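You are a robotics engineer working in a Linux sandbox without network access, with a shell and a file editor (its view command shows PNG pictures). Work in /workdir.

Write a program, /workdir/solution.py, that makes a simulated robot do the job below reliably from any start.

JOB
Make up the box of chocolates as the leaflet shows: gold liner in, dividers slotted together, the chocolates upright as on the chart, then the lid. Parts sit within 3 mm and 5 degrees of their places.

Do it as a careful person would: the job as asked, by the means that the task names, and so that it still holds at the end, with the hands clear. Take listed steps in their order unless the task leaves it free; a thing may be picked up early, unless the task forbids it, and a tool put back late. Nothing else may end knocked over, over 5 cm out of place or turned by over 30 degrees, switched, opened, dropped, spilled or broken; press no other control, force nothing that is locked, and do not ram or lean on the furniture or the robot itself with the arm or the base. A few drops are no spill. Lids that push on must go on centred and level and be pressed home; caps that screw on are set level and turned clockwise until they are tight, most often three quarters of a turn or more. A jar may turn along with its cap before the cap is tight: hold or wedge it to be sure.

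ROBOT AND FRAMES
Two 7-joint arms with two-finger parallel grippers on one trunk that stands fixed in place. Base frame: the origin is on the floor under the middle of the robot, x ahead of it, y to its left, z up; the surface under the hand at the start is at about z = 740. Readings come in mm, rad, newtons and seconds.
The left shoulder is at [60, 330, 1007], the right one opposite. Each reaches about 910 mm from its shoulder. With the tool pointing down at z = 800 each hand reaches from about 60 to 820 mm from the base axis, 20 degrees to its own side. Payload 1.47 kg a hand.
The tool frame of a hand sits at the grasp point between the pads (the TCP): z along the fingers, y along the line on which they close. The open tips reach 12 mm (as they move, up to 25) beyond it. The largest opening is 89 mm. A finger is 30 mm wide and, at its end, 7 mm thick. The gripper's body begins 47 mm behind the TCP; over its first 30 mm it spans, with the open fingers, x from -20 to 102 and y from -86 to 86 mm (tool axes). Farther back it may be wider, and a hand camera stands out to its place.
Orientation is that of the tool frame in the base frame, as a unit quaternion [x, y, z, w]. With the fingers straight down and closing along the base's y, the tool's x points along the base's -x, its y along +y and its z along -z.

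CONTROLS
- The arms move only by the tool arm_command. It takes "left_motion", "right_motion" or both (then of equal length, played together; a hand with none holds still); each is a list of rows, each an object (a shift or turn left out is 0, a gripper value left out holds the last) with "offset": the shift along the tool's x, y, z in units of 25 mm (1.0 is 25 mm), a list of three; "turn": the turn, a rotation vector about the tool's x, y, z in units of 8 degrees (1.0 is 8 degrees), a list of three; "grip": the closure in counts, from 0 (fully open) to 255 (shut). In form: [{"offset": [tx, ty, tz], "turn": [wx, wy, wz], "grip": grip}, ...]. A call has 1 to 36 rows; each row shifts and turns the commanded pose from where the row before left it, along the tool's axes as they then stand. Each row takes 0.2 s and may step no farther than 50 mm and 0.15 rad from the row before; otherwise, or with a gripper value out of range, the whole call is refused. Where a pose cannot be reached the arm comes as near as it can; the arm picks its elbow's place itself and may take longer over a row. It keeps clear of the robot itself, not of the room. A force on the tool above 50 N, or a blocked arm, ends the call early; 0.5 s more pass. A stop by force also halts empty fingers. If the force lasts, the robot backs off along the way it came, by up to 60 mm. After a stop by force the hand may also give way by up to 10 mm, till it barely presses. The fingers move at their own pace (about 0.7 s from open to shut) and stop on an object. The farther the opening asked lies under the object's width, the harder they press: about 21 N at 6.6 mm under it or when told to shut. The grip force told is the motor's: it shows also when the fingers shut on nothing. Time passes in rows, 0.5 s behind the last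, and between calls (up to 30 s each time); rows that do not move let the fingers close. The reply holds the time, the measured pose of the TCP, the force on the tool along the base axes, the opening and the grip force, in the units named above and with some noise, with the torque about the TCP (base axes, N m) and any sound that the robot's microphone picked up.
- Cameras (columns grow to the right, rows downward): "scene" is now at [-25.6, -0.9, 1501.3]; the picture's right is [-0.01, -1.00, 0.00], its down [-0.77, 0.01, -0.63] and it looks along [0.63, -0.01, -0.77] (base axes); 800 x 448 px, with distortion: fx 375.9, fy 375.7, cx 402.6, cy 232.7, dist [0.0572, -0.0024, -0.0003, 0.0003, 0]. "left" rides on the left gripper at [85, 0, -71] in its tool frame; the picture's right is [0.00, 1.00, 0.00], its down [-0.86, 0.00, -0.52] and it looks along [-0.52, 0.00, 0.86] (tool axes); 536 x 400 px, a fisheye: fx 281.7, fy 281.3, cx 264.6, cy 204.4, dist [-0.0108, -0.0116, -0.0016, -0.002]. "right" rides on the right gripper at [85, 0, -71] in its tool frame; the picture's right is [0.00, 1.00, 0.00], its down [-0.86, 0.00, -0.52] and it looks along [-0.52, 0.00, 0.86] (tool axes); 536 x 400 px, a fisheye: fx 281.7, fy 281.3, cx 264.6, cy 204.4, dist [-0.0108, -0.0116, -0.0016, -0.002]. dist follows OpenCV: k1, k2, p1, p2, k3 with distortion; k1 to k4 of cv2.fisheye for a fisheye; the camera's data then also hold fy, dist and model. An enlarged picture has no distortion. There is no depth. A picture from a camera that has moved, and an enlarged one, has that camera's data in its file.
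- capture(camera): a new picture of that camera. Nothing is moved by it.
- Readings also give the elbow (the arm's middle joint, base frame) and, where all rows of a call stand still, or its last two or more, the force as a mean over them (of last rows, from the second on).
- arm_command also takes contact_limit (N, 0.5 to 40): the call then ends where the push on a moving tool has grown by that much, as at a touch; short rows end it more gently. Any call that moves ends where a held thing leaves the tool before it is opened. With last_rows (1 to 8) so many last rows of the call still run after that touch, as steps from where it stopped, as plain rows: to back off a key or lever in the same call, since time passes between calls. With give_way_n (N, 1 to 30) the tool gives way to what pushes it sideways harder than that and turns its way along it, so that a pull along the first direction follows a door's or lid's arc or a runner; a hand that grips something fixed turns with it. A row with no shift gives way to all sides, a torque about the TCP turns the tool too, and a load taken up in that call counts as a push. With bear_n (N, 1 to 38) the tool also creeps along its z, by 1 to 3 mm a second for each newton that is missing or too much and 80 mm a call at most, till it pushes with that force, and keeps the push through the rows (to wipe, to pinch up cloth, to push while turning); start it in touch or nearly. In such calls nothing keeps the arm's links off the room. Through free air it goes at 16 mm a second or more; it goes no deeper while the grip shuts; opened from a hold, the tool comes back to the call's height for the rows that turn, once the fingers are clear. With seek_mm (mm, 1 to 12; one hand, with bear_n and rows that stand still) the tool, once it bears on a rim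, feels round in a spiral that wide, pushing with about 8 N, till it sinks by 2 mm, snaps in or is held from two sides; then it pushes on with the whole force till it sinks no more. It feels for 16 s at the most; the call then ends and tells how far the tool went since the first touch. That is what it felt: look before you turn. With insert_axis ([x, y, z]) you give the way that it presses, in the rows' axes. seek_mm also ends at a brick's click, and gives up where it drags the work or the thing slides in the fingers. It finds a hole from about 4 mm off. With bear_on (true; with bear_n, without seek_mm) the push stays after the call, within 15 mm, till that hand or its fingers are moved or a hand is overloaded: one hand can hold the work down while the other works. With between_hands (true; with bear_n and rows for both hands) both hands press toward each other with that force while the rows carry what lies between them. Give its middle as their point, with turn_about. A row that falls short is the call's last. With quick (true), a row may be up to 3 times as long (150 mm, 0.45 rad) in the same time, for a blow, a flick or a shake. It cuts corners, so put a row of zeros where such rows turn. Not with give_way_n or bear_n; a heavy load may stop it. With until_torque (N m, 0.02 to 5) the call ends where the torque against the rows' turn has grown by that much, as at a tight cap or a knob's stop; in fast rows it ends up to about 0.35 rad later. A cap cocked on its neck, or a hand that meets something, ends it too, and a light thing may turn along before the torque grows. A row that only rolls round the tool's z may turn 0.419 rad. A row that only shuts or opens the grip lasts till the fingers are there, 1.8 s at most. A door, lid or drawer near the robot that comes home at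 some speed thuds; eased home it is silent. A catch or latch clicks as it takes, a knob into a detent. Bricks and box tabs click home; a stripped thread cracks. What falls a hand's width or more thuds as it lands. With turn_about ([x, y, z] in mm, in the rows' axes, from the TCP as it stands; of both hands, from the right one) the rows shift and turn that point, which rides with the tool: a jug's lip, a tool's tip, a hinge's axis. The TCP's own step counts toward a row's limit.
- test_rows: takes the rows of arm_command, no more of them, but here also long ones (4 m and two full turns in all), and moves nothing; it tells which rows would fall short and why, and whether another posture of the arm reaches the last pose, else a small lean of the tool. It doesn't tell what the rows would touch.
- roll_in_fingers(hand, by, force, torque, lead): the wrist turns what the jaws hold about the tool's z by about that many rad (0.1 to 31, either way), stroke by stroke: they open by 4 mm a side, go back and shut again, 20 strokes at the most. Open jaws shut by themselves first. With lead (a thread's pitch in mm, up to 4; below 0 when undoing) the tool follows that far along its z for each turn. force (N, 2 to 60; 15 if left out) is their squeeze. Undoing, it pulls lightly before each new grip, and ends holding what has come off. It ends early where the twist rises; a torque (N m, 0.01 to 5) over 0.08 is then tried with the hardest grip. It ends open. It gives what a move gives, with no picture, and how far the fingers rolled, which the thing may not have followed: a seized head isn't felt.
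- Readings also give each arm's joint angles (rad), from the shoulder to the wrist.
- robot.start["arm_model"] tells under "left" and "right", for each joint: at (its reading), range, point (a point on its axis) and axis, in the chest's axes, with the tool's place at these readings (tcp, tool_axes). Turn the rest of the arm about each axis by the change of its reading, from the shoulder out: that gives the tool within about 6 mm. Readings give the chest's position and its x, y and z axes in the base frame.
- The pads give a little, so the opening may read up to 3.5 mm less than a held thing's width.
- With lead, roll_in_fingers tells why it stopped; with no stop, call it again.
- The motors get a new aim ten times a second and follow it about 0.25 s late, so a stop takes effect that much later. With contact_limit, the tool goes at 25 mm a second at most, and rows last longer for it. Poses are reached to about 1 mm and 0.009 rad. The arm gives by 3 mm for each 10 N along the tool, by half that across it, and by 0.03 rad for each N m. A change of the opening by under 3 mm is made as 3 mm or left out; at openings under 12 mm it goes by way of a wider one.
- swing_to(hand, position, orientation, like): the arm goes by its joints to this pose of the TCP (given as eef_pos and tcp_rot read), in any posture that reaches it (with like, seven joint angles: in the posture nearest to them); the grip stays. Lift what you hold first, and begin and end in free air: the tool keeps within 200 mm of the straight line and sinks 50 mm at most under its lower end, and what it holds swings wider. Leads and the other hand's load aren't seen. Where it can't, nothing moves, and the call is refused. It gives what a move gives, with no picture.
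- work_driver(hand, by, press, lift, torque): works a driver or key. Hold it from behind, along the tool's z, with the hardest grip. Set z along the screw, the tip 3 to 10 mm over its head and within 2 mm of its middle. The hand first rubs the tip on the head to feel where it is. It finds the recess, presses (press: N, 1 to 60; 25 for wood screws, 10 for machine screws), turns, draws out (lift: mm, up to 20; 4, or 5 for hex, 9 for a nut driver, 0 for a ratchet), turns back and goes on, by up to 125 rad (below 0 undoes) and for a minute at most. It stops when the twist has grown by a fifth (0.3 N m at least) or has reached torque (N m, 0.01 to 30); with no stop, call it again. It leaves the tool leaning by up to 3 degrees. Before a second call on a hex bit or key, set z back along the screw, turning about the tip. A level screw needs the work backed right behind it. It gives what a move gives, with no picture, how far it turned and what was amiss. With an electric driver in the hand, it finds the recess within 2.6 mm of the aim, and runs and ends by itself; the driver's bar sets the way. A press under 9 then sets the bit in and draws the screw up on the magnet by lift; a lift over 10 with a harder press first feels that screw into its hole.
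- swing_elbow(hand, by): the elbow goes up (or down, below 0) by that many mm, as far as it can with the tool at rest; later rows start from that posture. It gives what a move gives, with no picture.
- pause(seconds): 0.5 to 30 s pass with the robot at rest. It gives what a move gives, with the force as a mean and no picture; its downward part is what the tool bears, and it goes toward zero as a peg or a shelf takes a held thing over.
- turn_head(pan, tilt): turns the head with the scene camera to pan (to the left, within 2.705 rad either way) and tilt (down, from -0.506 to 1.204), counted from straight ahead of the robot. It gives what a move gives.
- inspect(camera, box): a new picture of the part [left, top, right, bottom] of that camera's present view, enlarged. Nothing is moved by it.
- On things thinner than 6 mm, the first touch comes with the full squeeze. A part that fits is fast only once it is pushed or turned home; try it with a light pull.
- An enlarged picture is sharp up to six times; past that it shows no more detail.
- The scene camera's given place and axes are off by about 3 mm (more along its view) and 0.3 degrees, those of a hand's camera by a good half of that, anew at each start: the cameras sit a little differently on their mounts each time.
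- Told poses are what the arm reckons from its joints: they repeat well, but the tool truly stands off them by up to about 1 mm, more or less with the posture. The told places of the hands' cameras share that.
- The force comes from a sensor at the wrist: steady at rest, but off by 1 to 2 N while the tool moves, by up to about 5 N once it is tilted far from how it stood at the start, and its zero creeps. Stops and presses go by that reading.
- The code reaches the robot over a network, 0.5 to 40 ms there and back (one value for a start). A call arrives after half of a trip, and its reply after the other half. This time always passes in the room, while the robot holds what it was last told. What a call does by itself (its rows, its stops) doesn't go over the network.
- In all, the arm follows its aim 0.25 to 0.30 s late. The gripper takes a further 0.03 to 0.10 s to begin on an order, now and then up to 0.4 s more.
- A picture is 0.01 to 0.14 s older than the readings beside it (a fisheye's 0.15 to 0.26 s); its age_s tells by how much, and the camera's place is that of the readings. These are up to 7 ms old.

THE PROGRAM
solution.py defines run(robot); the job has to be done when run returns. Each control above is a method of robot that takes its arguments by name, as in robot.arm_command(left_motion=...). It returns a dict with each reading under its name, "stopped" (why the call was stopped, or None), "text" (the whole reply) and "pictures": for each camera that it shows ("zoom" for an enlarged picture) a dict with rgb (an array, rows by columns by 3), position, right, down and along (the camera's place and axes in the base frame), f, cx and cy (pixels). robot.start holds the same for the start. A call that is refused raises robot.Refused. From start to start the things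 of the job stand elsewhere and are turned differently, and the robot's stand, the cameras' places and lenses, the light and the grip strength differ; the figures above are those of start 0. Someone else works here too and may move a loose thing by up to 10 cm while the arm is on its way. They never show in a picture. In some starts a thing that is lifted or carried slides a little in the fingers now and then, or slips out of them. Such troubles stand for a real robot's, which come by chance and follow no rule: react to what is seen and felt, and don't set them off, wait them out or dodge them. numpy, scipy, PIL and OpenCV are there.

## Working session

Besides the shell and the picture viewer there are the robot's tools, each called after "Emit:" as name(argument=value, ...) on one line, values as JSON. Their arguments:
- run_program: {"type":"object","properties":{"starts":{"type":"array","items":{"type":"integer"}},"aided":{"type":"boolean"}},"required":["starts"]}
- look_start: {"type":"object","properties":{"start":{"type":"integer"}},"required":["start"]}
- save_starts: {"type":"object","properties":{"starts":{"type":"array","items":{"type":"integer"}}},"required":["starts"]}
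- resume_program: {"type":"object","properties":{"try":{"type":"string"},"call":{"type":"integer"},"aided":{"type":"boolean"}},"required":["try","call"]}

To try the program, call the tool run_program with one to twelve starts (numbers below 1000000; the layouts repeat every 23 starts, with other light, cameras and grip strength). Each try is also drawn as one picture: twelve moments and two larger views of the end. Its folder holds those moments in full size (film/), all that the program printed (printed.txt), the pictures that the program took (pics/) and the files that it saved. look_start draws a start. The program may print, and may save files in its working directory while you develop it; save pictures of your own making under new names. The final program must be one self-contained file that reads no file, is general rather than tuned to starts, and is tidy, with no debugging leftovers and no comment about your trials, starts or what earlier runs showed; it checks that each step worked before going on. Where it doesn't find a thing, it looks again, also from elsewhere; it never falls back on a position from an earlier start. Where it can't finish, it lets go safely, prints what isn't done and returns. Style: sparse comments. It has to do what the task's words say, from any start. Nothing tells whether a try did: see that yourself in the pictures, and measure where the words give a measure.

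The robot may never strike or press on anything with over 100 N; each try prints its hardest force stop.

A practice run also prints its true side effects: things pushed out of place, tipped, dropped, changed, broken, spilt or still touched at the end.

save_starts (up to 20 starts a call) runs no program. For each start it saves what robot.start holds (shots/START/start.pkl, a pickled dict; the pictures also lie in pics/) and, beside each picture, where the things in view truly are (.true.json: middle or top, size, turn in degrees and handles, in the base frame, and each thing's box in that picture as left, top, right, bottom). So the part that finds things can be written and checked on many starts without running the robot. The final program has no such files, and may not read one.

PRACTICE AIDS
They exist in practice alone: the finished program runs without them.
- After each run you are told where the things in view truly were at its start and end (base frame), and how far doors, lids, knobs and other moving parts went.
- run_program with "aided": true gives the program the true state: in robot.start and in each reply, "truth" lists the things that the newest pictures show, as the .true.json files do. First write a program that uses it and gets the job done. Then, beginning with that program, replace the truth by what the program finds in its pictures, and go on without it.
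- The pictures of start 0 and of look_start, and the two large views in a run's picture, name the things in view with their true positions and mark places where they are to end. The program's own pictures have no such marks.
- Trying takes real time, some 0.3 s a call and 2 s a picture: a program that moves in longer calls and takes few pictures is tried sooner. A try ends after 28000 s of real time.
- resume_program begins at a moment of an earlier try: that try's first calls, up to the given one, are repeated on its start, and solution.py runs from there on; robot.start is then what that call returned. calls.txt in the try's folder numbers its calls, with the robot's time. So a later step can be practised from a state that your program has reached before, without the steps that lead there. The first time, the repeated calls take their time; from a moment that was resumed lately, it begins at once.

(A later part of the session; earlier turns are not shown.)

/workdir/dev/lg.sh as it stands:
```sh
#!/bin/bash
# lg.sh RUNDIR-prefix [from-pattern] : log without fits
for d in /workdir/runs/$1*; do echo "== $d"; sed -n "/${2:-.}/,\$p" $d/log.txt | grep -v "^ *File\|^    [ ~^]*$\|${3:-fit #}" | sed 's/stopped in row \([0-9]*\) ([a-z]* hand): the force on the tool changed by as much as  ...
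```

```bash
cd /workdir && dev/lg.sh 032 fit_divider | grep -v "touch\|trim\|look_round\|elbow\|confirm" | cut -c1-170 | head -150
```

```text
== /workdir/runs/032_start102
  103 fit_divider long divider [ 617.81 -228.22  752.91]
  126   picked right w 1.9 N 24.4 split [-0.    0.01  0.    1.4 ] stretch 496 turn None
  126 DROP at row 2 of 11
  128   TROUBLE the long divider slipped in the fingers
  139 fit_divider long divider
  151   seek [ 617.81 -228.22  752.91] -90.0 0.6 -> [ 619.63 -229.07  762.51] [-89.87   0.81] 0.89
  151   TRUE [([620.0, -230.0, 762.0], None)]
  183   picked right w 1.9 N 24.2 split [-0.    0.01  0.    1.4 ] stretch 496 turn None
  201   lowered [-0.62  0.69  0.89] [ 0.16 -0.18  0.18]
  204 fit_divider long divider [ 647.81 -228.22  752.91]
  225   picked right w 1.9 N 24.0 split [-0.   -0.01  0.    1.41] stretch 521 turn None
  225 DROP at row 2 of 12
  228   TROUBLE the long divider slipped in the fingers
  238 fit_divider long divider
  250   seek [ 658.23 -224.88  770.57] 89.84 0.66 -> [ 657.86 -229.63  762.85] [90.28 86.43] 0.91
  250   TRUE [([658.0, -230.0, 761.0], None)]
  277   TROUBLE the fingers met something at the long divider
  287 fit_divider long divider [ 649.17 -229.61  763.13]
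  301   seek [ 658.37 -224.93  770.43] 89.91 0.66 -> [ 657.73 -229.74  761.68] [90.3  86.52] 0.87
  301   TRUE [([658.0, -230.0, 761.0], None)]
  327   TROUBLE the fingers met something at the long divider
  337 fit_divider long divider [ 648.6  -229.87  762.07]
  350   seek [ 658.25 -224.9   770.55] 89.87 0.66 -> [ 657.83 -229.82  760.13] [90.31 84.68] 0.78
  369   seek [ 647.81 -228.22  752.91] -90.0 0.6 -> [ 657.71 -228.44  762.36] [-89.71  87.17] 0.83
  390   seek [ 617.08 -232.17  759.91] 92.0 0.33 -> [ 611.32 -222.8   756.22] [ 90.41 120.69] 0.45
  413   seek [622.1    4.9  763.12] 94.03 0.24 -> [589.73   1.89 764.83] [90.05  2.52] 0.73
  413   TRUE [([658.0, -230.0, 761.0], None)]
  446   TROUBLE the fingers met something at the long divider
  456 fit_divider long divider [ 648.49 -230.32  760.85]
  469   seek [ 658.26 -224.89  770.54] 89.91 0.67 -> [ 657.49 -229.93  761.48] [90.22 85.66] 0.85
  490   seek [ 647.81 -228.22  752.91] -90.0 0.6 -> [ 657.77 -228.62  761.86] [-89.75  87.21] 0.86
  490   TRUE [([658.0, -230.0, 761.0], None)]
  522   TROUBLE the fingers met something at the long divider
  532 fit_divider long divider [ 648.8  -229.66  762.2 ]
  546   seek [ 658.33 -224.92  770.47] 89.89 0.66 -> [ 657.82 -229.27  763.17] [90.16 85.11] 0.92
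  546   TRUE [([658.0, -230.0, 761.0], None)]
  576   TROUBLE the fingers met something at the long divider
  586 fit_divider long divider [ 648.71 -229.89  762.31]
  600   seek [ 658.34 -224.92  770.45] 89.89 0.66 -> [ 657.69 -229.61  762.17] [90.25 86.23] 0.93
  600   TRUE [([658.0, -230.0, 761.0], None)]
  626   TROUBLE the fingers met something at the long divider
  626 GAVE UP
  632 end, real 616 s
== /workdir/runs/032_start104
  100 fit_divider long divider [ 621.75 -283.46  752.96]
  122   picked right w 1.9 N 24.9 split [-0.    0.    0.    1.48] stretch 487 turn None
  122 DROP at row 0 of 16
  123   TROUBLE the long divider slipped in the fingers
  134 fit_divider long divider
  145   seek [ 621.75 -283.46  752.96] -90.0 0.6 -> [ 650.62 -279.57  762.42] [-89.63   0.19] 0.99
  167   seek [ 656.6  -279.51  759.95] 90.0 0.47 -> [ 649.2  -279.38  762.9 ] [90.31  0.09] 1.0
  184   seek [ 565.7  -283.46  759.96] 90.0 0.36 -> [ 559.17 -279.04  763.3 ] [ 90.35 179.42] 0.69
  200   seek [ 597.32 -267.65  759.96] 90.0 0.35 -> [ 617.3  -279.32  763.58] [90.21 12.63] 0.87
  200   TRUE [([620.0, -280.0, 762.0], None)]
  242   picked right w 1.9 N 24.8 split [-0.    0.    0.    1.48] stretch 487 turn None
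  255   lowered [-0.19 -0.67  1.07] [-0.08 -0.16 -0.03]
  258 fit_divider long divider [ 651.75 -283.46  752.96]
  282   picked right w 1.9 N 24.0 split [-0.01  0.01  0.    1.49] stretch 519 turn None
  282 DROP at row 0 of 17
  283   TROUBLE the long divider slipped in the fingers
  294 fit_divider long divider
  307   seek [ 651.75 -283.46  752.96] -90.0 0.6 -> [ 650.14 -279.35  763.45] [-89.76   0.37] 0.98
  307   TRUE [([649.0, -279.0, 762.0], None)]
  338   picked right w 1.9 N 24.9 split [ 0.01 -0.01  0.    1.49] stretch 513 turn None
  350   lowered [-0.13 -0.24 21.95] [-0.04  0.09 -0.03]
  366   lowered [ 0.44  0.04 21.28] [-0.06  0.07  0.07]
  375   lowered [-0.86 -0.89 21.46] [-0.16  0.12 -0.01]
  386   lowered [ 1.23  0.94 21.79] [-0.06 -0.16 -0.08]
  402   lowered [-1.17  0.66 13.15] [0.05 0.21 0.07]
  414   lowered [ 0.94 -0.74 18.49] [-0.04 -0.16 -0.08]
  416   TROUBLE the long divider doesn't go home
  427 fit_divider long divider [ 302.5  -522.28  967.53]
  427   picked right w 1.9 N 24.7 split [ 0.01 -0.01  0.    1.49] stretch 513 turn None
  448   lowered [-0.49 -0.06 17.3 ] [-0.21  0.17 -0.07]
  457   lowered [-0.14  0.51 16.28] [-0.14  0.19 -0.  ]
  474   lowered [-1.38 -0.97 18.92] [-0.   -0.23 -0.02]
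  487   lowered [ 1.07  0.72 15.35] [-0.13  0.25 -0.08]
  518   lowered [-0.71  1.05 11.48] [-0.09  0.02 -0.06]
  527   lowered [ 0.4  -0.39 15.43] [ 0.2  -0.15 -0.08]
  528   TROUBLE the long divider doesn't go home
  540 fit_divider long divider [ 300.37 -519.17  961.04]
  540   picked right w 1.9 N 24.9 split [ 0.01 -0.01  0.    1.49] stretch 513 turn None
  560   lowered [-0.76 -0.07  3.26] [-0.13  0.06 -0.03]
  563 fit_divider short divider [ 531.75 -283.46  752.96]
  588   picked right w 1.9 N 24.5 split [ 0.    0.01 -0.    1.47] stretch 397 turn None
  588 DROP at row 4 of 16
  590   TROUBLE the short divider slipped in the fingers
  600 fit_divider short divider
  612   seek [ 531.75 -283.46  752.96] -90.0 0.6 -> [ 558.31 -279.54  757.39] [-90.24 169.32] 0.66
  631   seek [ 515.23 -240.    747.96] 90.01 0.59 -> [ 506.36 -245.    756.2 ] [77.81  0.37] 0.85
  631   TRUE [([507.0, -245.0, 757.0], None)]
  658   picked right w 1.9 N 24.5 split [ 0.    0.   -0.    1.17] stretch 380 turn None
  675   lowered [-0.21  0.58  3.76] [ 0.03 -0.14 -0.13]
  679 fit_divider short divider [ 561.75 -283.46  752.96]
  699   picked right w 1.9 N 24.2 split [ 0.   -0.02  0.    1.48] stretch 420 turn None
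  699 DROP at row 1 of 16
  701   TROUBLE the short divider slipped in the fingers
  711 fit_divider short divider
  725   seek [ 538.04 -279.51  759.96] 90.0 0.67 -> [ 549.08 -279.15  762.14] [90.54 89.87] 0.88
  725   TRUE [([550.0, -280.0, 761.0], None)]
  749   TROUBLE the short divider is not in the fingers
  760 fit_divider short divider [ 558.46 -280.13  762.16]
  774   seek [ 534.09 -279.51  759.96] 92.0 0.65 -> [ 543.47 -279.7   761.22] [92.16 91.15] 0.99
  774   TRUE [([544.0, -280.0, 761.0], None)]
  795   TROUBLE the short divider is not in the fingers
  806 fit_divider short divider [ 553.12 -279.1   762.17]
  819   seek [ 534.08 -283.46  759.96] 92.0 0.63 -> [ 543.03 -279.71  761.73] [92.44 89.94] 0.95
  819   TRUE [([543.0, -280.0, 761.0], None)]
  846   TROUBLE the short divider is not in the fingers
  855 fit_divider short divider [ 552.85 -279.58  763.16]
  869   seek [ 534.09 -279.51  759.96] 92.0 0.66 -> [ 545.15 -279.54  761.58] [91.75 91.19] 0.9
  869   TRUE [([546.0, -280.0, 761.0], None)]
  891   TROUBLE the short divider is not in the fingers
  902 fit_divider short divider [ 554.79 -279.66  761.81]
  915   seek [ 530.13 -283.46  759.96] 94.0 0.64 -> [ 539.59 -279.75  761.68] [93.41 90.59] 0.92
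  915   TRUE [([540.0, -280.0, 761.0], None)]
  945   TROUBLE the short divider is not in the fingers
  955 fit_divider short divider [ 549.29 -279.34  762.66]
  969   seek [ 530.13 -283.46  759.96] 94.0 0.64 -> [ 539.78 -279.79  761.23] [93.36 90.78] 0.9
  969   TRUE [([540.0, -280.0, 761.0], None)]
  997   TROUBLE the short divider is not in the fingers
  997 GAVE UP
 1000 end, real 880 s
== /workdir/runs/032_start111
  103 fit_divider long divider [ 720.66 -283.57  752.91]
  125   picked right w 2.1 N 20.9 split [-0.  -0.   0.   1.5] stretch 586 turn None
  125 DROP at row 10 of 16
  129   TROUBLE the long divider slipped in the fingers
  139 fit_divider long divider
  152   seek [ 759.46 -279.62  759.91] 90.0 0.63 -> [ 751.85 -280.84  762.68] [89.63 12.29] 0.96
  168   seek [ 571.44 -107.43  747.96] 90.01 0.62 -> [ 569.14 -110.76  751.2 ] [87.72 16.37] 0.87
  168   TRUE [([566.0, -110.0, 749.0], None)]
  197   picked right w 2.1 N 20.7 split [-0.01 -0.17  0.    1.12] stretch 437 turn None
  207   lowered [ 0.5  -0.55  1.34] [-0.05 -0.08 -0.08]
  211 fit_divider long divider [ 750.66 -283.57  752.91]
  232   picked right w 2.1 N 20.7 split [ 0.   -0.01  0.    1.5 ] stretch 614 turn None
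  232 DROP at row 6 of 18
  235   TROUBLE the long divider slipped in the fingers
  245 fit_divider long divider
  259   seek [ 635.78 -209.36  756.81] 92.5 0.74 -> [ 650.31 -204.45  758.97] [89.07 85.39] 0.87
  259   TRUE [([649.0, -204.0, 758.0], None)]
  284   TROUBLE the long divider is not in the fingers
  295 fit_divider long divider [ 658.77 -204.5   759.22]
  308   seek [ 637.11 -200.63  759.73] 82.26 0.76 -> [ 652.02 -204.31  759.49] [83.86 88.06] 0.94
  308   TRUE [([652.0, -204.0, 758.0], None)]
  338   TROUBLE the long divider is not in the fingers
  348 fit_divider long divider [ 661.66 -204.9   761.01]
  360   seek [ 637.11 -200.63  759.73] 82.27 0.75 -> [ 652.32 -204.    759.92] [83.72 86.  ] 0.88
  360   TRUE [([652.0, -204.0, 758.0], None)]
```

```bash
cd /workdir && grep -A12 "  725   seek" runs/032_start104/log.txt | cut -c1-100,180-300 | grep -v "TRUE" ; grep -A14 "  250   seek" runs/032_start102/log.txt | cut -c1-100,180-300; dev/lg.sh 032_start111 '360   TRUE' | grep -v "touch\|trim\|look_round\|elbow\|confirm\|fit_divider" | cut -c1-150;  dev/lg.sh 032_start113 'fit_divider' | grep -v "touch\|trim\|look_round\|elbow\|confirm\|fit_divider" | cut -c1-150
```

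```text
  725   seek [ 538.04 -279.51  759.96] 90.0 0.67 -> [ 549.08 -279.15  762.14] [90.54 89.87] 0.88
  737    fit #108 locate SHORT [-1.07 -0.21 -0.42] [ 0.93 -0.04 -0.08] q 0.93
  740    fit #109 locate SHORT [0.96 0.82 0.04] [ 1.44 -0.02 -0.24] q 0.98
  740    fit #110 locate SHORT [-0.95 -0.65  0.02] [-0.96  0.03  0.16] q 0.91
  749   TROUBLE the short divider is not in the fingers
  760 look_round 12 box [365.86   2.3  740.06] [-0.27 -0.31 90.96] board [645.7  -19.71 739.99] [-0.
  760 fit_divider short divider [ 558.46 -280.13  762.16]
  774    fit #111 strip 11 s
  774   seek [ 534.09 -279.51  759.96] 92.0 0.65 -> [ 543.47 -279.7   761.22] [92.16 91.15] 0.99
  785    fit #112 locate SHORT [ 0.27 -0.6  -0.54] [ 2.22 -0.03 -0.29] q 1.0
  788    fit #113 locate SHORT [-0.14  0.34 -0.16] [ 1.3   0.05 -0.34] q 1.0
  250   seek [ 658.23 -224.88  770.57] 89.84 0.66 -> [ 657.86 -229.63  762.85] [90.28 86.43] 0.91
  250   TRUE [([658.0, -230.0, 761.0], None)]
  265    fit #28 locate LONG [0.02 0.39 0.22] [ 4.33 -0.23 -0.13] q 0.84
  269    fit #29 locate LONG [0.21 0.48 0.09] [1.59 0.2  0.29] q 0.96
  269    fit #30 locate LONG [-0.17 -0.04  0.01] [-0.3  -0.01 -0.27] q 0.92
  277    stop right stopped in row 12 (right hand): the force on the tool changed by as much as was 
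  277   TROUBLE the fingers met something at the long divider
  287 look_round 12 box [566.4    0.96 748.09] [ 0.05 -0.21 90.02] board [645.71  30.76 739.95] [-0.
  287 fit_divider long divider [ 649.17 -229.61  763.13]
  301    fit #31 strip 25 s
  301   seek [ 658.37 -224.93  770.43] 89.91 0.66 -> [ 657.73 -229.74  761.68] [90.3  86.52] 0.87
  301   TRUE [([658.0, -230.0, 761.0], None)]
  316    fit #32 locate LONG [-0.39 -0.12 -0.58] [ 0.48  0.   -0.07] q 0.79
  320    fit #33 locate LONG [0.64 0.44 0.58] [-0.33 -0.11  0.45] q 0.99
  320    fit #34 locate LONG [-0.33  0.63 -0.1 ] [ 5.27 -0.   -0.25] q 0.94
== /workdir/runs/032_start111
  360   TRUE [([652.0, -204.0, 758.0], None)]
  391   TROUBLE the long divider is not in the fingers
  414   seek [ 635.89 -196.32  761.08] 79.31 0.75 -> [ 652.42 -204.36  760.18] [82.83 90.72] 0.94
  414   TRUE [([652.0, -204.0, 758.0], None)]
  442   TROUBLE the long divider is not in the fingers
  467   seek [ 636.53 -204.41  760.37] 81.82 0.73 -> [ 653.44 -204.75  757.98] [80.86 86.32] 0.85
  467   TRUE [([653.0, -204.0, 758.0], None)]
  493   TROUBLE the long divider is not in the fingers
  518   seek [ 636.53 -204.41  760.37] 81.82 0.73 -> [ 653.36 -204.04  759.41] [80.85 86.56] 0.87
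  518   TRUE [([653.0, -204.0, 758.0], None)]
  548   picked right w 17.8 N 23.9 split [-0.11  0.02  0.    1.1 ] stretch 572 turn 0.0
  548 hand_over
  558   hand over [-0.18  1.29  1.51] [-0.42 -0.54  0.02] 0.95 [ 0.69  0.39 -0.   -0.29] [-0.69 -0.37  0.    0.81]
  597   lowered [-0.13 -0.03  1.28] [ 0.01 -0.1   0.04]
  623   picked right w 2.1 N 20.6 split [ 0.    0.   -0.    1.48] stretch 498 turn None
  623 DROP at row 5 of 16
  626   TROUBLE the short divider slipped in the fingers
  648   seek [ 571.76 -207.95  747.55] 73.94 0.69 -> [ 581.38 -215.13  750.72] [69.69 90.16] 0.93
  648   TRUE [([581.0, -215.0, 749.0], None)]
  671   TROUBLE the short divider is not in the fingers
  695   seek [ 568.49 -208.22  746.61] 71.17 0.7 -> [ 578.48 -214.11  750.91] [64.67 90.76] 0.92
  695   TRUE [([578.0, -214.0, 749.0], None)]
  719   TROUBLE the short divider is not in the fingers
  743   seek [ 568.49 -208.22  746.61] 71.17 0.7 -> [ 578.17 -213.85  751.17] [64.62 90.44] 0.96
  743   TRUE [([578.0, -214.0, 749.0], None)]
  767   TROUBLE the short divider is not in the fingers
  790   seek [ 564.87 -208.36  746.1 ] 64.71 0.7 -> [ 577.53 -213.27  750.47] [64.92 90.65] 0.89
  790   TRUE [([577.0, -213.0, 749.0], None)]
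  817   TROUBLE the short divider is not in the fingers
  841   seek [ 557.71 -204.64  744.96] 63.76 0.71 -> [ 569.87 -210.29  748.98] [ 67.15 100.38] 0.94
  841   TRUE [([570.0, -210.0, 748.0], None)]
  864   TROUBLE the short divider is not in the fingers
  888   seek [ 554.   -204.76  744.54] 73.44 0.71 -> [ 567.91 -210.19  748.11] [ 75.22 103.05] 0.95
  888   TRUE [([567.0, -210.0, 747.0], None)]
  915   TROUBLE the short divider is not in the fingers
  915 GAVE UP
  919 end, real 842 s
== /workdir/runs/032_start113
  134   picked right w 2.1 N 25.0 split [-0.    0.01  0.   -1.57] stretch 586 turn None
  134 DROP at row 25 of 29
  141   TROUBLE the long divider slipped in the fingers
  166   seek [492.19 -30.41 763.43] 72.0 0.67 -> [497.77 -30.5  773.49] [71.73  0.35] 0.99
  166   TRUE [([498.0, -30.0, 773.0], None)]
  193   picked right w 2.1 N 24.6 split [ 0.01 -0.    0.    0.65] stretch 455 turn None
  209   lowered [0.39 0.03 1.08] [ 0.25 -0.02  0.07]
  238   picked right w 2.1 N 24.3 split [ 0.    0.01 -0.   -1.57] stretch 616 turn None
  238 DROP at row 8 of 29
  241   TROUBLE the long divider slipped in the fingers
  266   seek [ 673.35 -245.7   754.86] 136.02 0.71 -> [ 674.72 -232.51  760.53] [135.54  95.52] 0.8
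  287   seek [ 750.58 -330.9   753.01] -90.0 0.6 -> [ 761.18 -335.24  758.68] [-89.39  66.06] 0.66
  307   seek [ 779.14 -330.9   760.  ] 90.0 0.45 -> [ 780.49 -333.48  762.87] [90.2  82.74] 0.83
  323   seek [436.44 -77.49 764.51] -0.01 0.27 -> [436.07 -87.22 756.19] [  0.02 156.85] 0.49
  323   TRUE [([676.0, -233.0, 756.0], None)]
  323   TROUBLE no hand can take the long divider
  360   seek [ 673.35 -245.7   754.86] 136.02 0.71 -> [ 675.05 -232.78  757.41] [135.39  94.66] 0.89
  360   TRUE [([676.0, -233.0, 756.0], None)]
  389   picked right w 17.8 N 28.3 split [-0.05 -0.05  0.   -1.01] stretch 508 turn 0.0
  389 hand_over
  400   hand over [-0.02 -1.01  0.67] [ 0.03 -0.27  0.08] 0.96 [ 0.85  0.   -0.   -0.48] [-0.78 -0.    0.    0.84]
  430   lowered [-0.73 -0.39 15.6 ] [-0.21  0.09 -0.02]
  441   lowered [-0.5   0.07 18.49] [0.19 0.25 0.1 ]
  455   lowered [ 1.16  0.66 21.42] [ 0.14  0.18 -0.03]
  467   lowered [-1.07 -1.13 16.91] [-0.06 -0.38  0.02]
  484   lowered [ 0.88 -0.91 17.47] [-0.02  0.18  0.07]
  497   lowered [-1.05  0.43 16.34] [ 0.2  -0.06  0.06]
  498   TROUBLE the long divider doesn't go home
  508   picked left w 2.1 N 24.5 split [-0.78  0.01  0.    0.88] stretch 403 turn None
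  537   lowered [ 0.42  0.09 14.37] [ 0.27 -0.02  0.05]
  546   lowered [-0.27 -0.15 18.99] [0.02 0.42 0.03]
  559   lowered [ 0.46  0.98 18.22] [-0.2  -0.1   0.08]
  571   lowered [-1.17 -0.75 18.34] [-0.11 -0.15  0.06]
  582   lowered [ 1.17 -0.79 17.92] [0.08 0.21 0.03]
  592   lowered [-1.14  0.84 18.53] [0.15 0.05 0.04]
  593   TROUBLE the long divider doesn't go home
  603   picked left w 2.1 N 25.0 split [-0.78  0.01  0.    0.88] stretch 403 turn None
  625   lowered [-0.25 -0.2  17.59] [ 0.01 -0.    0.03]
  642   lowered [-0.46 -0.23 17.25] [ 0.06 -0.14 -0.07]
  654   lowered [ 0.7   1.11 17.32] [ 0.13 -0.18  0.03]
  664   lowered [-0.32 -1.29 15.99] [-0.1  0.3 -0. ]
  682   lowered [ 0.87 -1.01 16.83] [ 0.14  0.35 -0.  ]
  695   lowered [-0.75  0.78 17.36] [-0.19  0.4  -0.03]
  696   TROUBLE the long divider doesn't go home
  706   picked left w 2.1 N 24.5 split [-0.78  0.01  0.    0.88] stretch 403 turn None
  724   lowered [-0.11 -0.26 17.96] [0.11 0.05 0.  ]
  741   lowered [-0.23 -0.24 17.62] [-0.16 -0.12 -0.05]
  754   lowered [ 1.67  1.19 17.7 ] [0.1  0.26 0.22]
  768   lowered [-0.8  -1.07 18.92] [-0.14 -0.1   0.04]
  782   lowered [ 0.53 -1.25 18.12] [ 0.03  0.24 -0.05]
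  796   lowered [-1.01  0.26 11.05] [-0.    0.4  -0.05]
  797   TROUBLE the long divider doesn't go home
  807   picked left w 2.1 N 24.8 split [-0.78  0.01  0.    0.88] stretch 403 turn None
  829   lowered [ 0.1  -0.07 12.38] [-0.07 -0.16  0.  ]
  860   lowered [-0.03  0.26 12.8 ] [ 0.08 -0.   -0.01]
  875   lowered [ 1.34  0.7  13.65] [ 0.13 -0.01  0.06]
  887   lowered [-0.76 -1.5  13.2 ] [-0.01  0.02  0.07]
  926   lowered [ 0.71 -0.85 14.66] [0.3  0.14 0.12]
  946   lowered [-0.35  0.72 14.24] [-0.    0.13 -0.03]
  947   TROUBLE the long divider doesn't go home
  947 GAVE UP
  962 end, real 933 s
```

```bash
cd /workdir && wc -l src/*.py && cat mk.sh && cat src/c_arm.py
```

```text
  173 src/a_geom.py
  193 src/b_fit.py
  108 src/b_parts.py
  163 src/b_sweet.py
  183 src/b_table.py
  165 src/c_arm.py
   96 src/d_grasp.py
  330 src/e_place.py
  427 src/f_job.py
 1838 total
#!/bin/bash
cd /workdir; cat src/*.py dev/hook.py "$@" > solution.py; python3 -c "import ast;ast.parse(open('solution.py').read())"


# ---------------------------------------------------------------- arms

def tool_down(p, yaw):
    """Fingers straight down, with the tool's x (the camera's side) along that heading."""
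    return pose(p, (yaw + np.pi) * Z) @ DOWN


def row(shift=(0, 0, 0), turn=(0, 0, 0)):
    return {'offset': (np.asarray(shift) / 25).tolist(), 'turn': (np.degrees(turn) / 8).tolist()}


class Arm:
    def __init__(self, robot, side):
        start = robot.start
        self.robot, self.side, self.sign = robot, side, 1 if side == 'left' else -1
        self.shoulder = (np.array(start['chest position'])
                         + np.array(start['arm_model'][side]['point'][0]) @ np.array(start['chest axes']))
        self.camera = start['pictures'][side]
        self.read(start)
        self.mount = inv(self.tool) @ camera_pose(self.camera)
        self.home = self.join(np.array([300, 520 * self.sign, 1000, 0, 0, 0, 0]))
        self.load, self.grasp, self.hold, self.width = None, None, np.eye(4), 0.0

    def read(self, reply):
        self.tool = pose(reply[self.side + '_eef_pos'], Rotation.from_quat(reply[self.side + '_tcp_rot']).as_matrix())
        self.opening = reply[self.side + '_gripper_width']
        self.squeeze = reply[self.side + '_finger_force']
        self.force = np.array(reply[self.side + '_contact_force'])
        self.wrist = self.sign * reply[self.side + '_joint angles'][6]
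        self.elbow = np.array(reply[self.side + '_elbow'])

    def bulk(self):
        """Points all over the hand and its load, in the tool's frame."""
        load = [apply(self.hold, skin(self.load.shape.blocks, 7.0))] if self.load else []
        return np.vstack([hand_points(round(self.opening))] + load)

    def outward(self, p):
        return np.arctan2(p[1] - self.shoulder[1], p[0] - self.shoulder[0])

    def stretch(self, T):
        """Distance from shoulder to wrist that a tool pose needs; the arm is straight at 649 mm."""
        d = T[:3, 3] - 247 * T[:3, 2] - self.shoulder
        along = d @ T[:3, 2]
        return np.hypot(along, np.linalg.norm(d - along * T[:3, 2]) - 76)

    def split(self, T):
        """Place, lean and twist of a tool pose. The twist is 0 with the camera outward and can't pass +-pi."""
        lean = unit(np.cross(-Z, T[:3, 2])) * angle(-Z, T[:3, 2])
        twist = yaw_of(pose(turn=-lean) @ T) - self.outward(T[:3, 3])
        return np.concatenate([T[:3, 3], lean, [(twist + np.pi) % (2 * np.pi) - np.pi]])

    def join(self, v):
        return turned(tool_down(v[:3], self.outward(v) + v[6]), v[3:6], v[:3])

    def reaches(self, T):
        return 170 < self.stretch(T) < 636 and abs(self.split(T)[6]) < 2.8

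    def path(self, start, goal, twist, step):
        """Poses from start to goal, a row apart, that keep the wrist within its range."""
        a, b = self.split(start), self.split(goal)
        a[6] += 2 * np.pi * round((twist - a[6]) / (2 * np.pi))
        distance, turn = gap(start, goal)
        spin = rotvec(inv(start) @ goal)

        def at(share):
            T = self.join(a + (b - a) * share)
            return pose(T[:3, 3], (start @ pose(turn=spin * share))[:3, :3]) if turn < 0.5 and distance < 150 else T

        shares = np.linspace(0, 1, 21)
        poses = [at(share) for share in shares]
        rows = np.cumsum([0] + [max(np.divide(gap(A, B), (step, 0.125))) + 1e-6 for A, B in zip(poses, poses[1:])])
        return [at(share) for share in np.interp(np.linspace(0, rows[-1], int(rows[-1]) + 2)[1:], rows, shares)]

    def rows(self, goals, step):
        poses, twist = [self.tool], self.wrist
        for goal in goals:
            if max(np.divide(gap(poses[-1], goal), (0.1, 0.001))) > 1:
                poses += self.path(poses[-1], goal, twist, step) + [goal]
                twist = self.split(goal)[6]
        changes = [inv(A) @ B for A, B in zip(poses, poses[1:])]
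        return [row(change[:3, 3], rotvec(change)) for change in changes]

    def holds(self):
        return self.load is not None and abs(self.opening - self.width) < min(2.0, 0.6 * self.width)

    def play(self, rows, watch=True, **limits):
        """Runs the rows; returns why they were stopped, if they were."""
        for i in range(0, len(rows), 36):
            reply = self.robot.arm_command(**{self.side + '_motion': rows[i:i + 36]}, **limits)
            self.read(reply)
            if self.load:
                self.load.pose = self.tool @ self.hold
                if watch and not self.holds():
                    raise Trouble(f'the {self.load.name} slipped in the fingers')
            if reply['stopped']:
                return reply['stopped']
        return None

    def go(self, *goals, **limits):
        stopped = self.play(self.rows(goals, 30.0 if self.load else 42.0) + [row()], **limits)
        if stopped:
            raise Trouble(f'the {self.side} arm was stopped: {stopped}')
        if max(np.divide(gap(self.tool, goals[-1]), (6, 0.06))) > 1:
            raise Trouble(f'the {self.side} arm fell short')

    def raise_elbow(self, sway):
        """Move by move the elbow sags to one side, which brings the shoulder to the end of its range."""
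        if abs((self.elbow - self.shoulder) @ heading(self.outward(self.tool[:3, 3]) + np.pi / 2)) > sway:
            self.read(self.robot.swing_elbow(hand=self.side, by=300))

    def trim(self, goal, near=0.6, level=0.007, tries=12):
        """Makes up a small error. A move ends up to half a step (1 mm, half a degree) off along each
        axis, by chance; so the axes that are still off are moved aside and back till they come right."""
        limits = np.broadcast_to(near, 3).tolist() + np.broadcast_to(level, 3).tolist()
        for count in range(tries):
            miss = np.concatenate([goal[:3, 3] - self.tool[:3, 3], rotvec(goal @ inv(self.tool))])
            off = abs(miss) > limits
            if not off.any():
                return True
            aside = off * np.array([1.7, 1.7, 1.7, 0.014, 0.014, 0.014]) * (abs(miss) < 2 * np.array([1, 1, 1, 0.009, 0.009, 0.009]))
            steps = np.array([aside, off * miss * (0.5 if count else 1) - aside]).reshape(2, 2, 3) @ self.tool[:3, :3]
            if self.play([row(*steps[0]), row(), row(*steps[1]), row()]):
                break
        return False

    def feel(self, way, far, force=2.5, step=2.0):
        """Moves along way till it touches; returns whether it did."""
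        count = max(1, int(np.ceil(far / step)))
        return self.play([row(way @ self.tool[:3, :3] * far / count)] * count, contact_limit=force) is not None

    def grip(self, opening):
        self.play([{'grip': int(np.clip(round((89.3 - opening) / 0.352), 0, 255))}, row()])

    def calibrate(self):
        """Finds how the camera really sits, from the outline of the finger tips."""
        shifts = []
        for opening in (89, 30):
            self.grip(opening)
            shape = finger_tips(self.opening)
            views = self.look(apply(self.tool, corners(shape.lo + [-4, -4, 18], shape.hi + 4)))
            for view in views:
                view.screens = []
            seen, quality = fit(views, shape, self.tool, [1.8, 1.8, 1.8, 3e-4, 3e-4, 3e-4])
            if quality > 0.7:
                shifts.append((self.tool[:3, 3] - seen[:3, 3]) @ self.tool[:3, :3])
        if shifts:
            self.mount = shifted(self.mount, np.mean(shifts, 0))

    def look(self, points):
        """Enlarged pictures of these points from where the hand is."""
        uv = lens(self.camera, apply(inv(self.tool @ self.mount), points))
        centre = np.array([self.camera['cx'], self.camera['cy']])
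        first, last = np.maximum(centre - [235, 190], 0), np.minimum(centre + [235, 175], self.camera['rgb'].shape[1::-1])
        lo = np.clip(uv.min(0), first, last - 20)
        hi = np.clip(uv.max(0), lo + 20, last)
        us, vs = [np.linspace(a, b, int((b - a) / 300) + 2).astype(int).tolist() for a, b in zip(lo, hi)]
        views, screens = [], [(gripper(self.opening), self.tool)]
        load = [(self.load.shape, self.load.pose)] if self.load else []
        for left, right in zip(us, us[1:]):
            for top, bottom in zip(vs, vs[1:]):
                picture = self.robot.inspect(camera=self.side, box=[left, top, right, bottom])['pictures']['zoom']
                views.append(View(picture, self.tool @ self.mount, screens + load))
        return views
```

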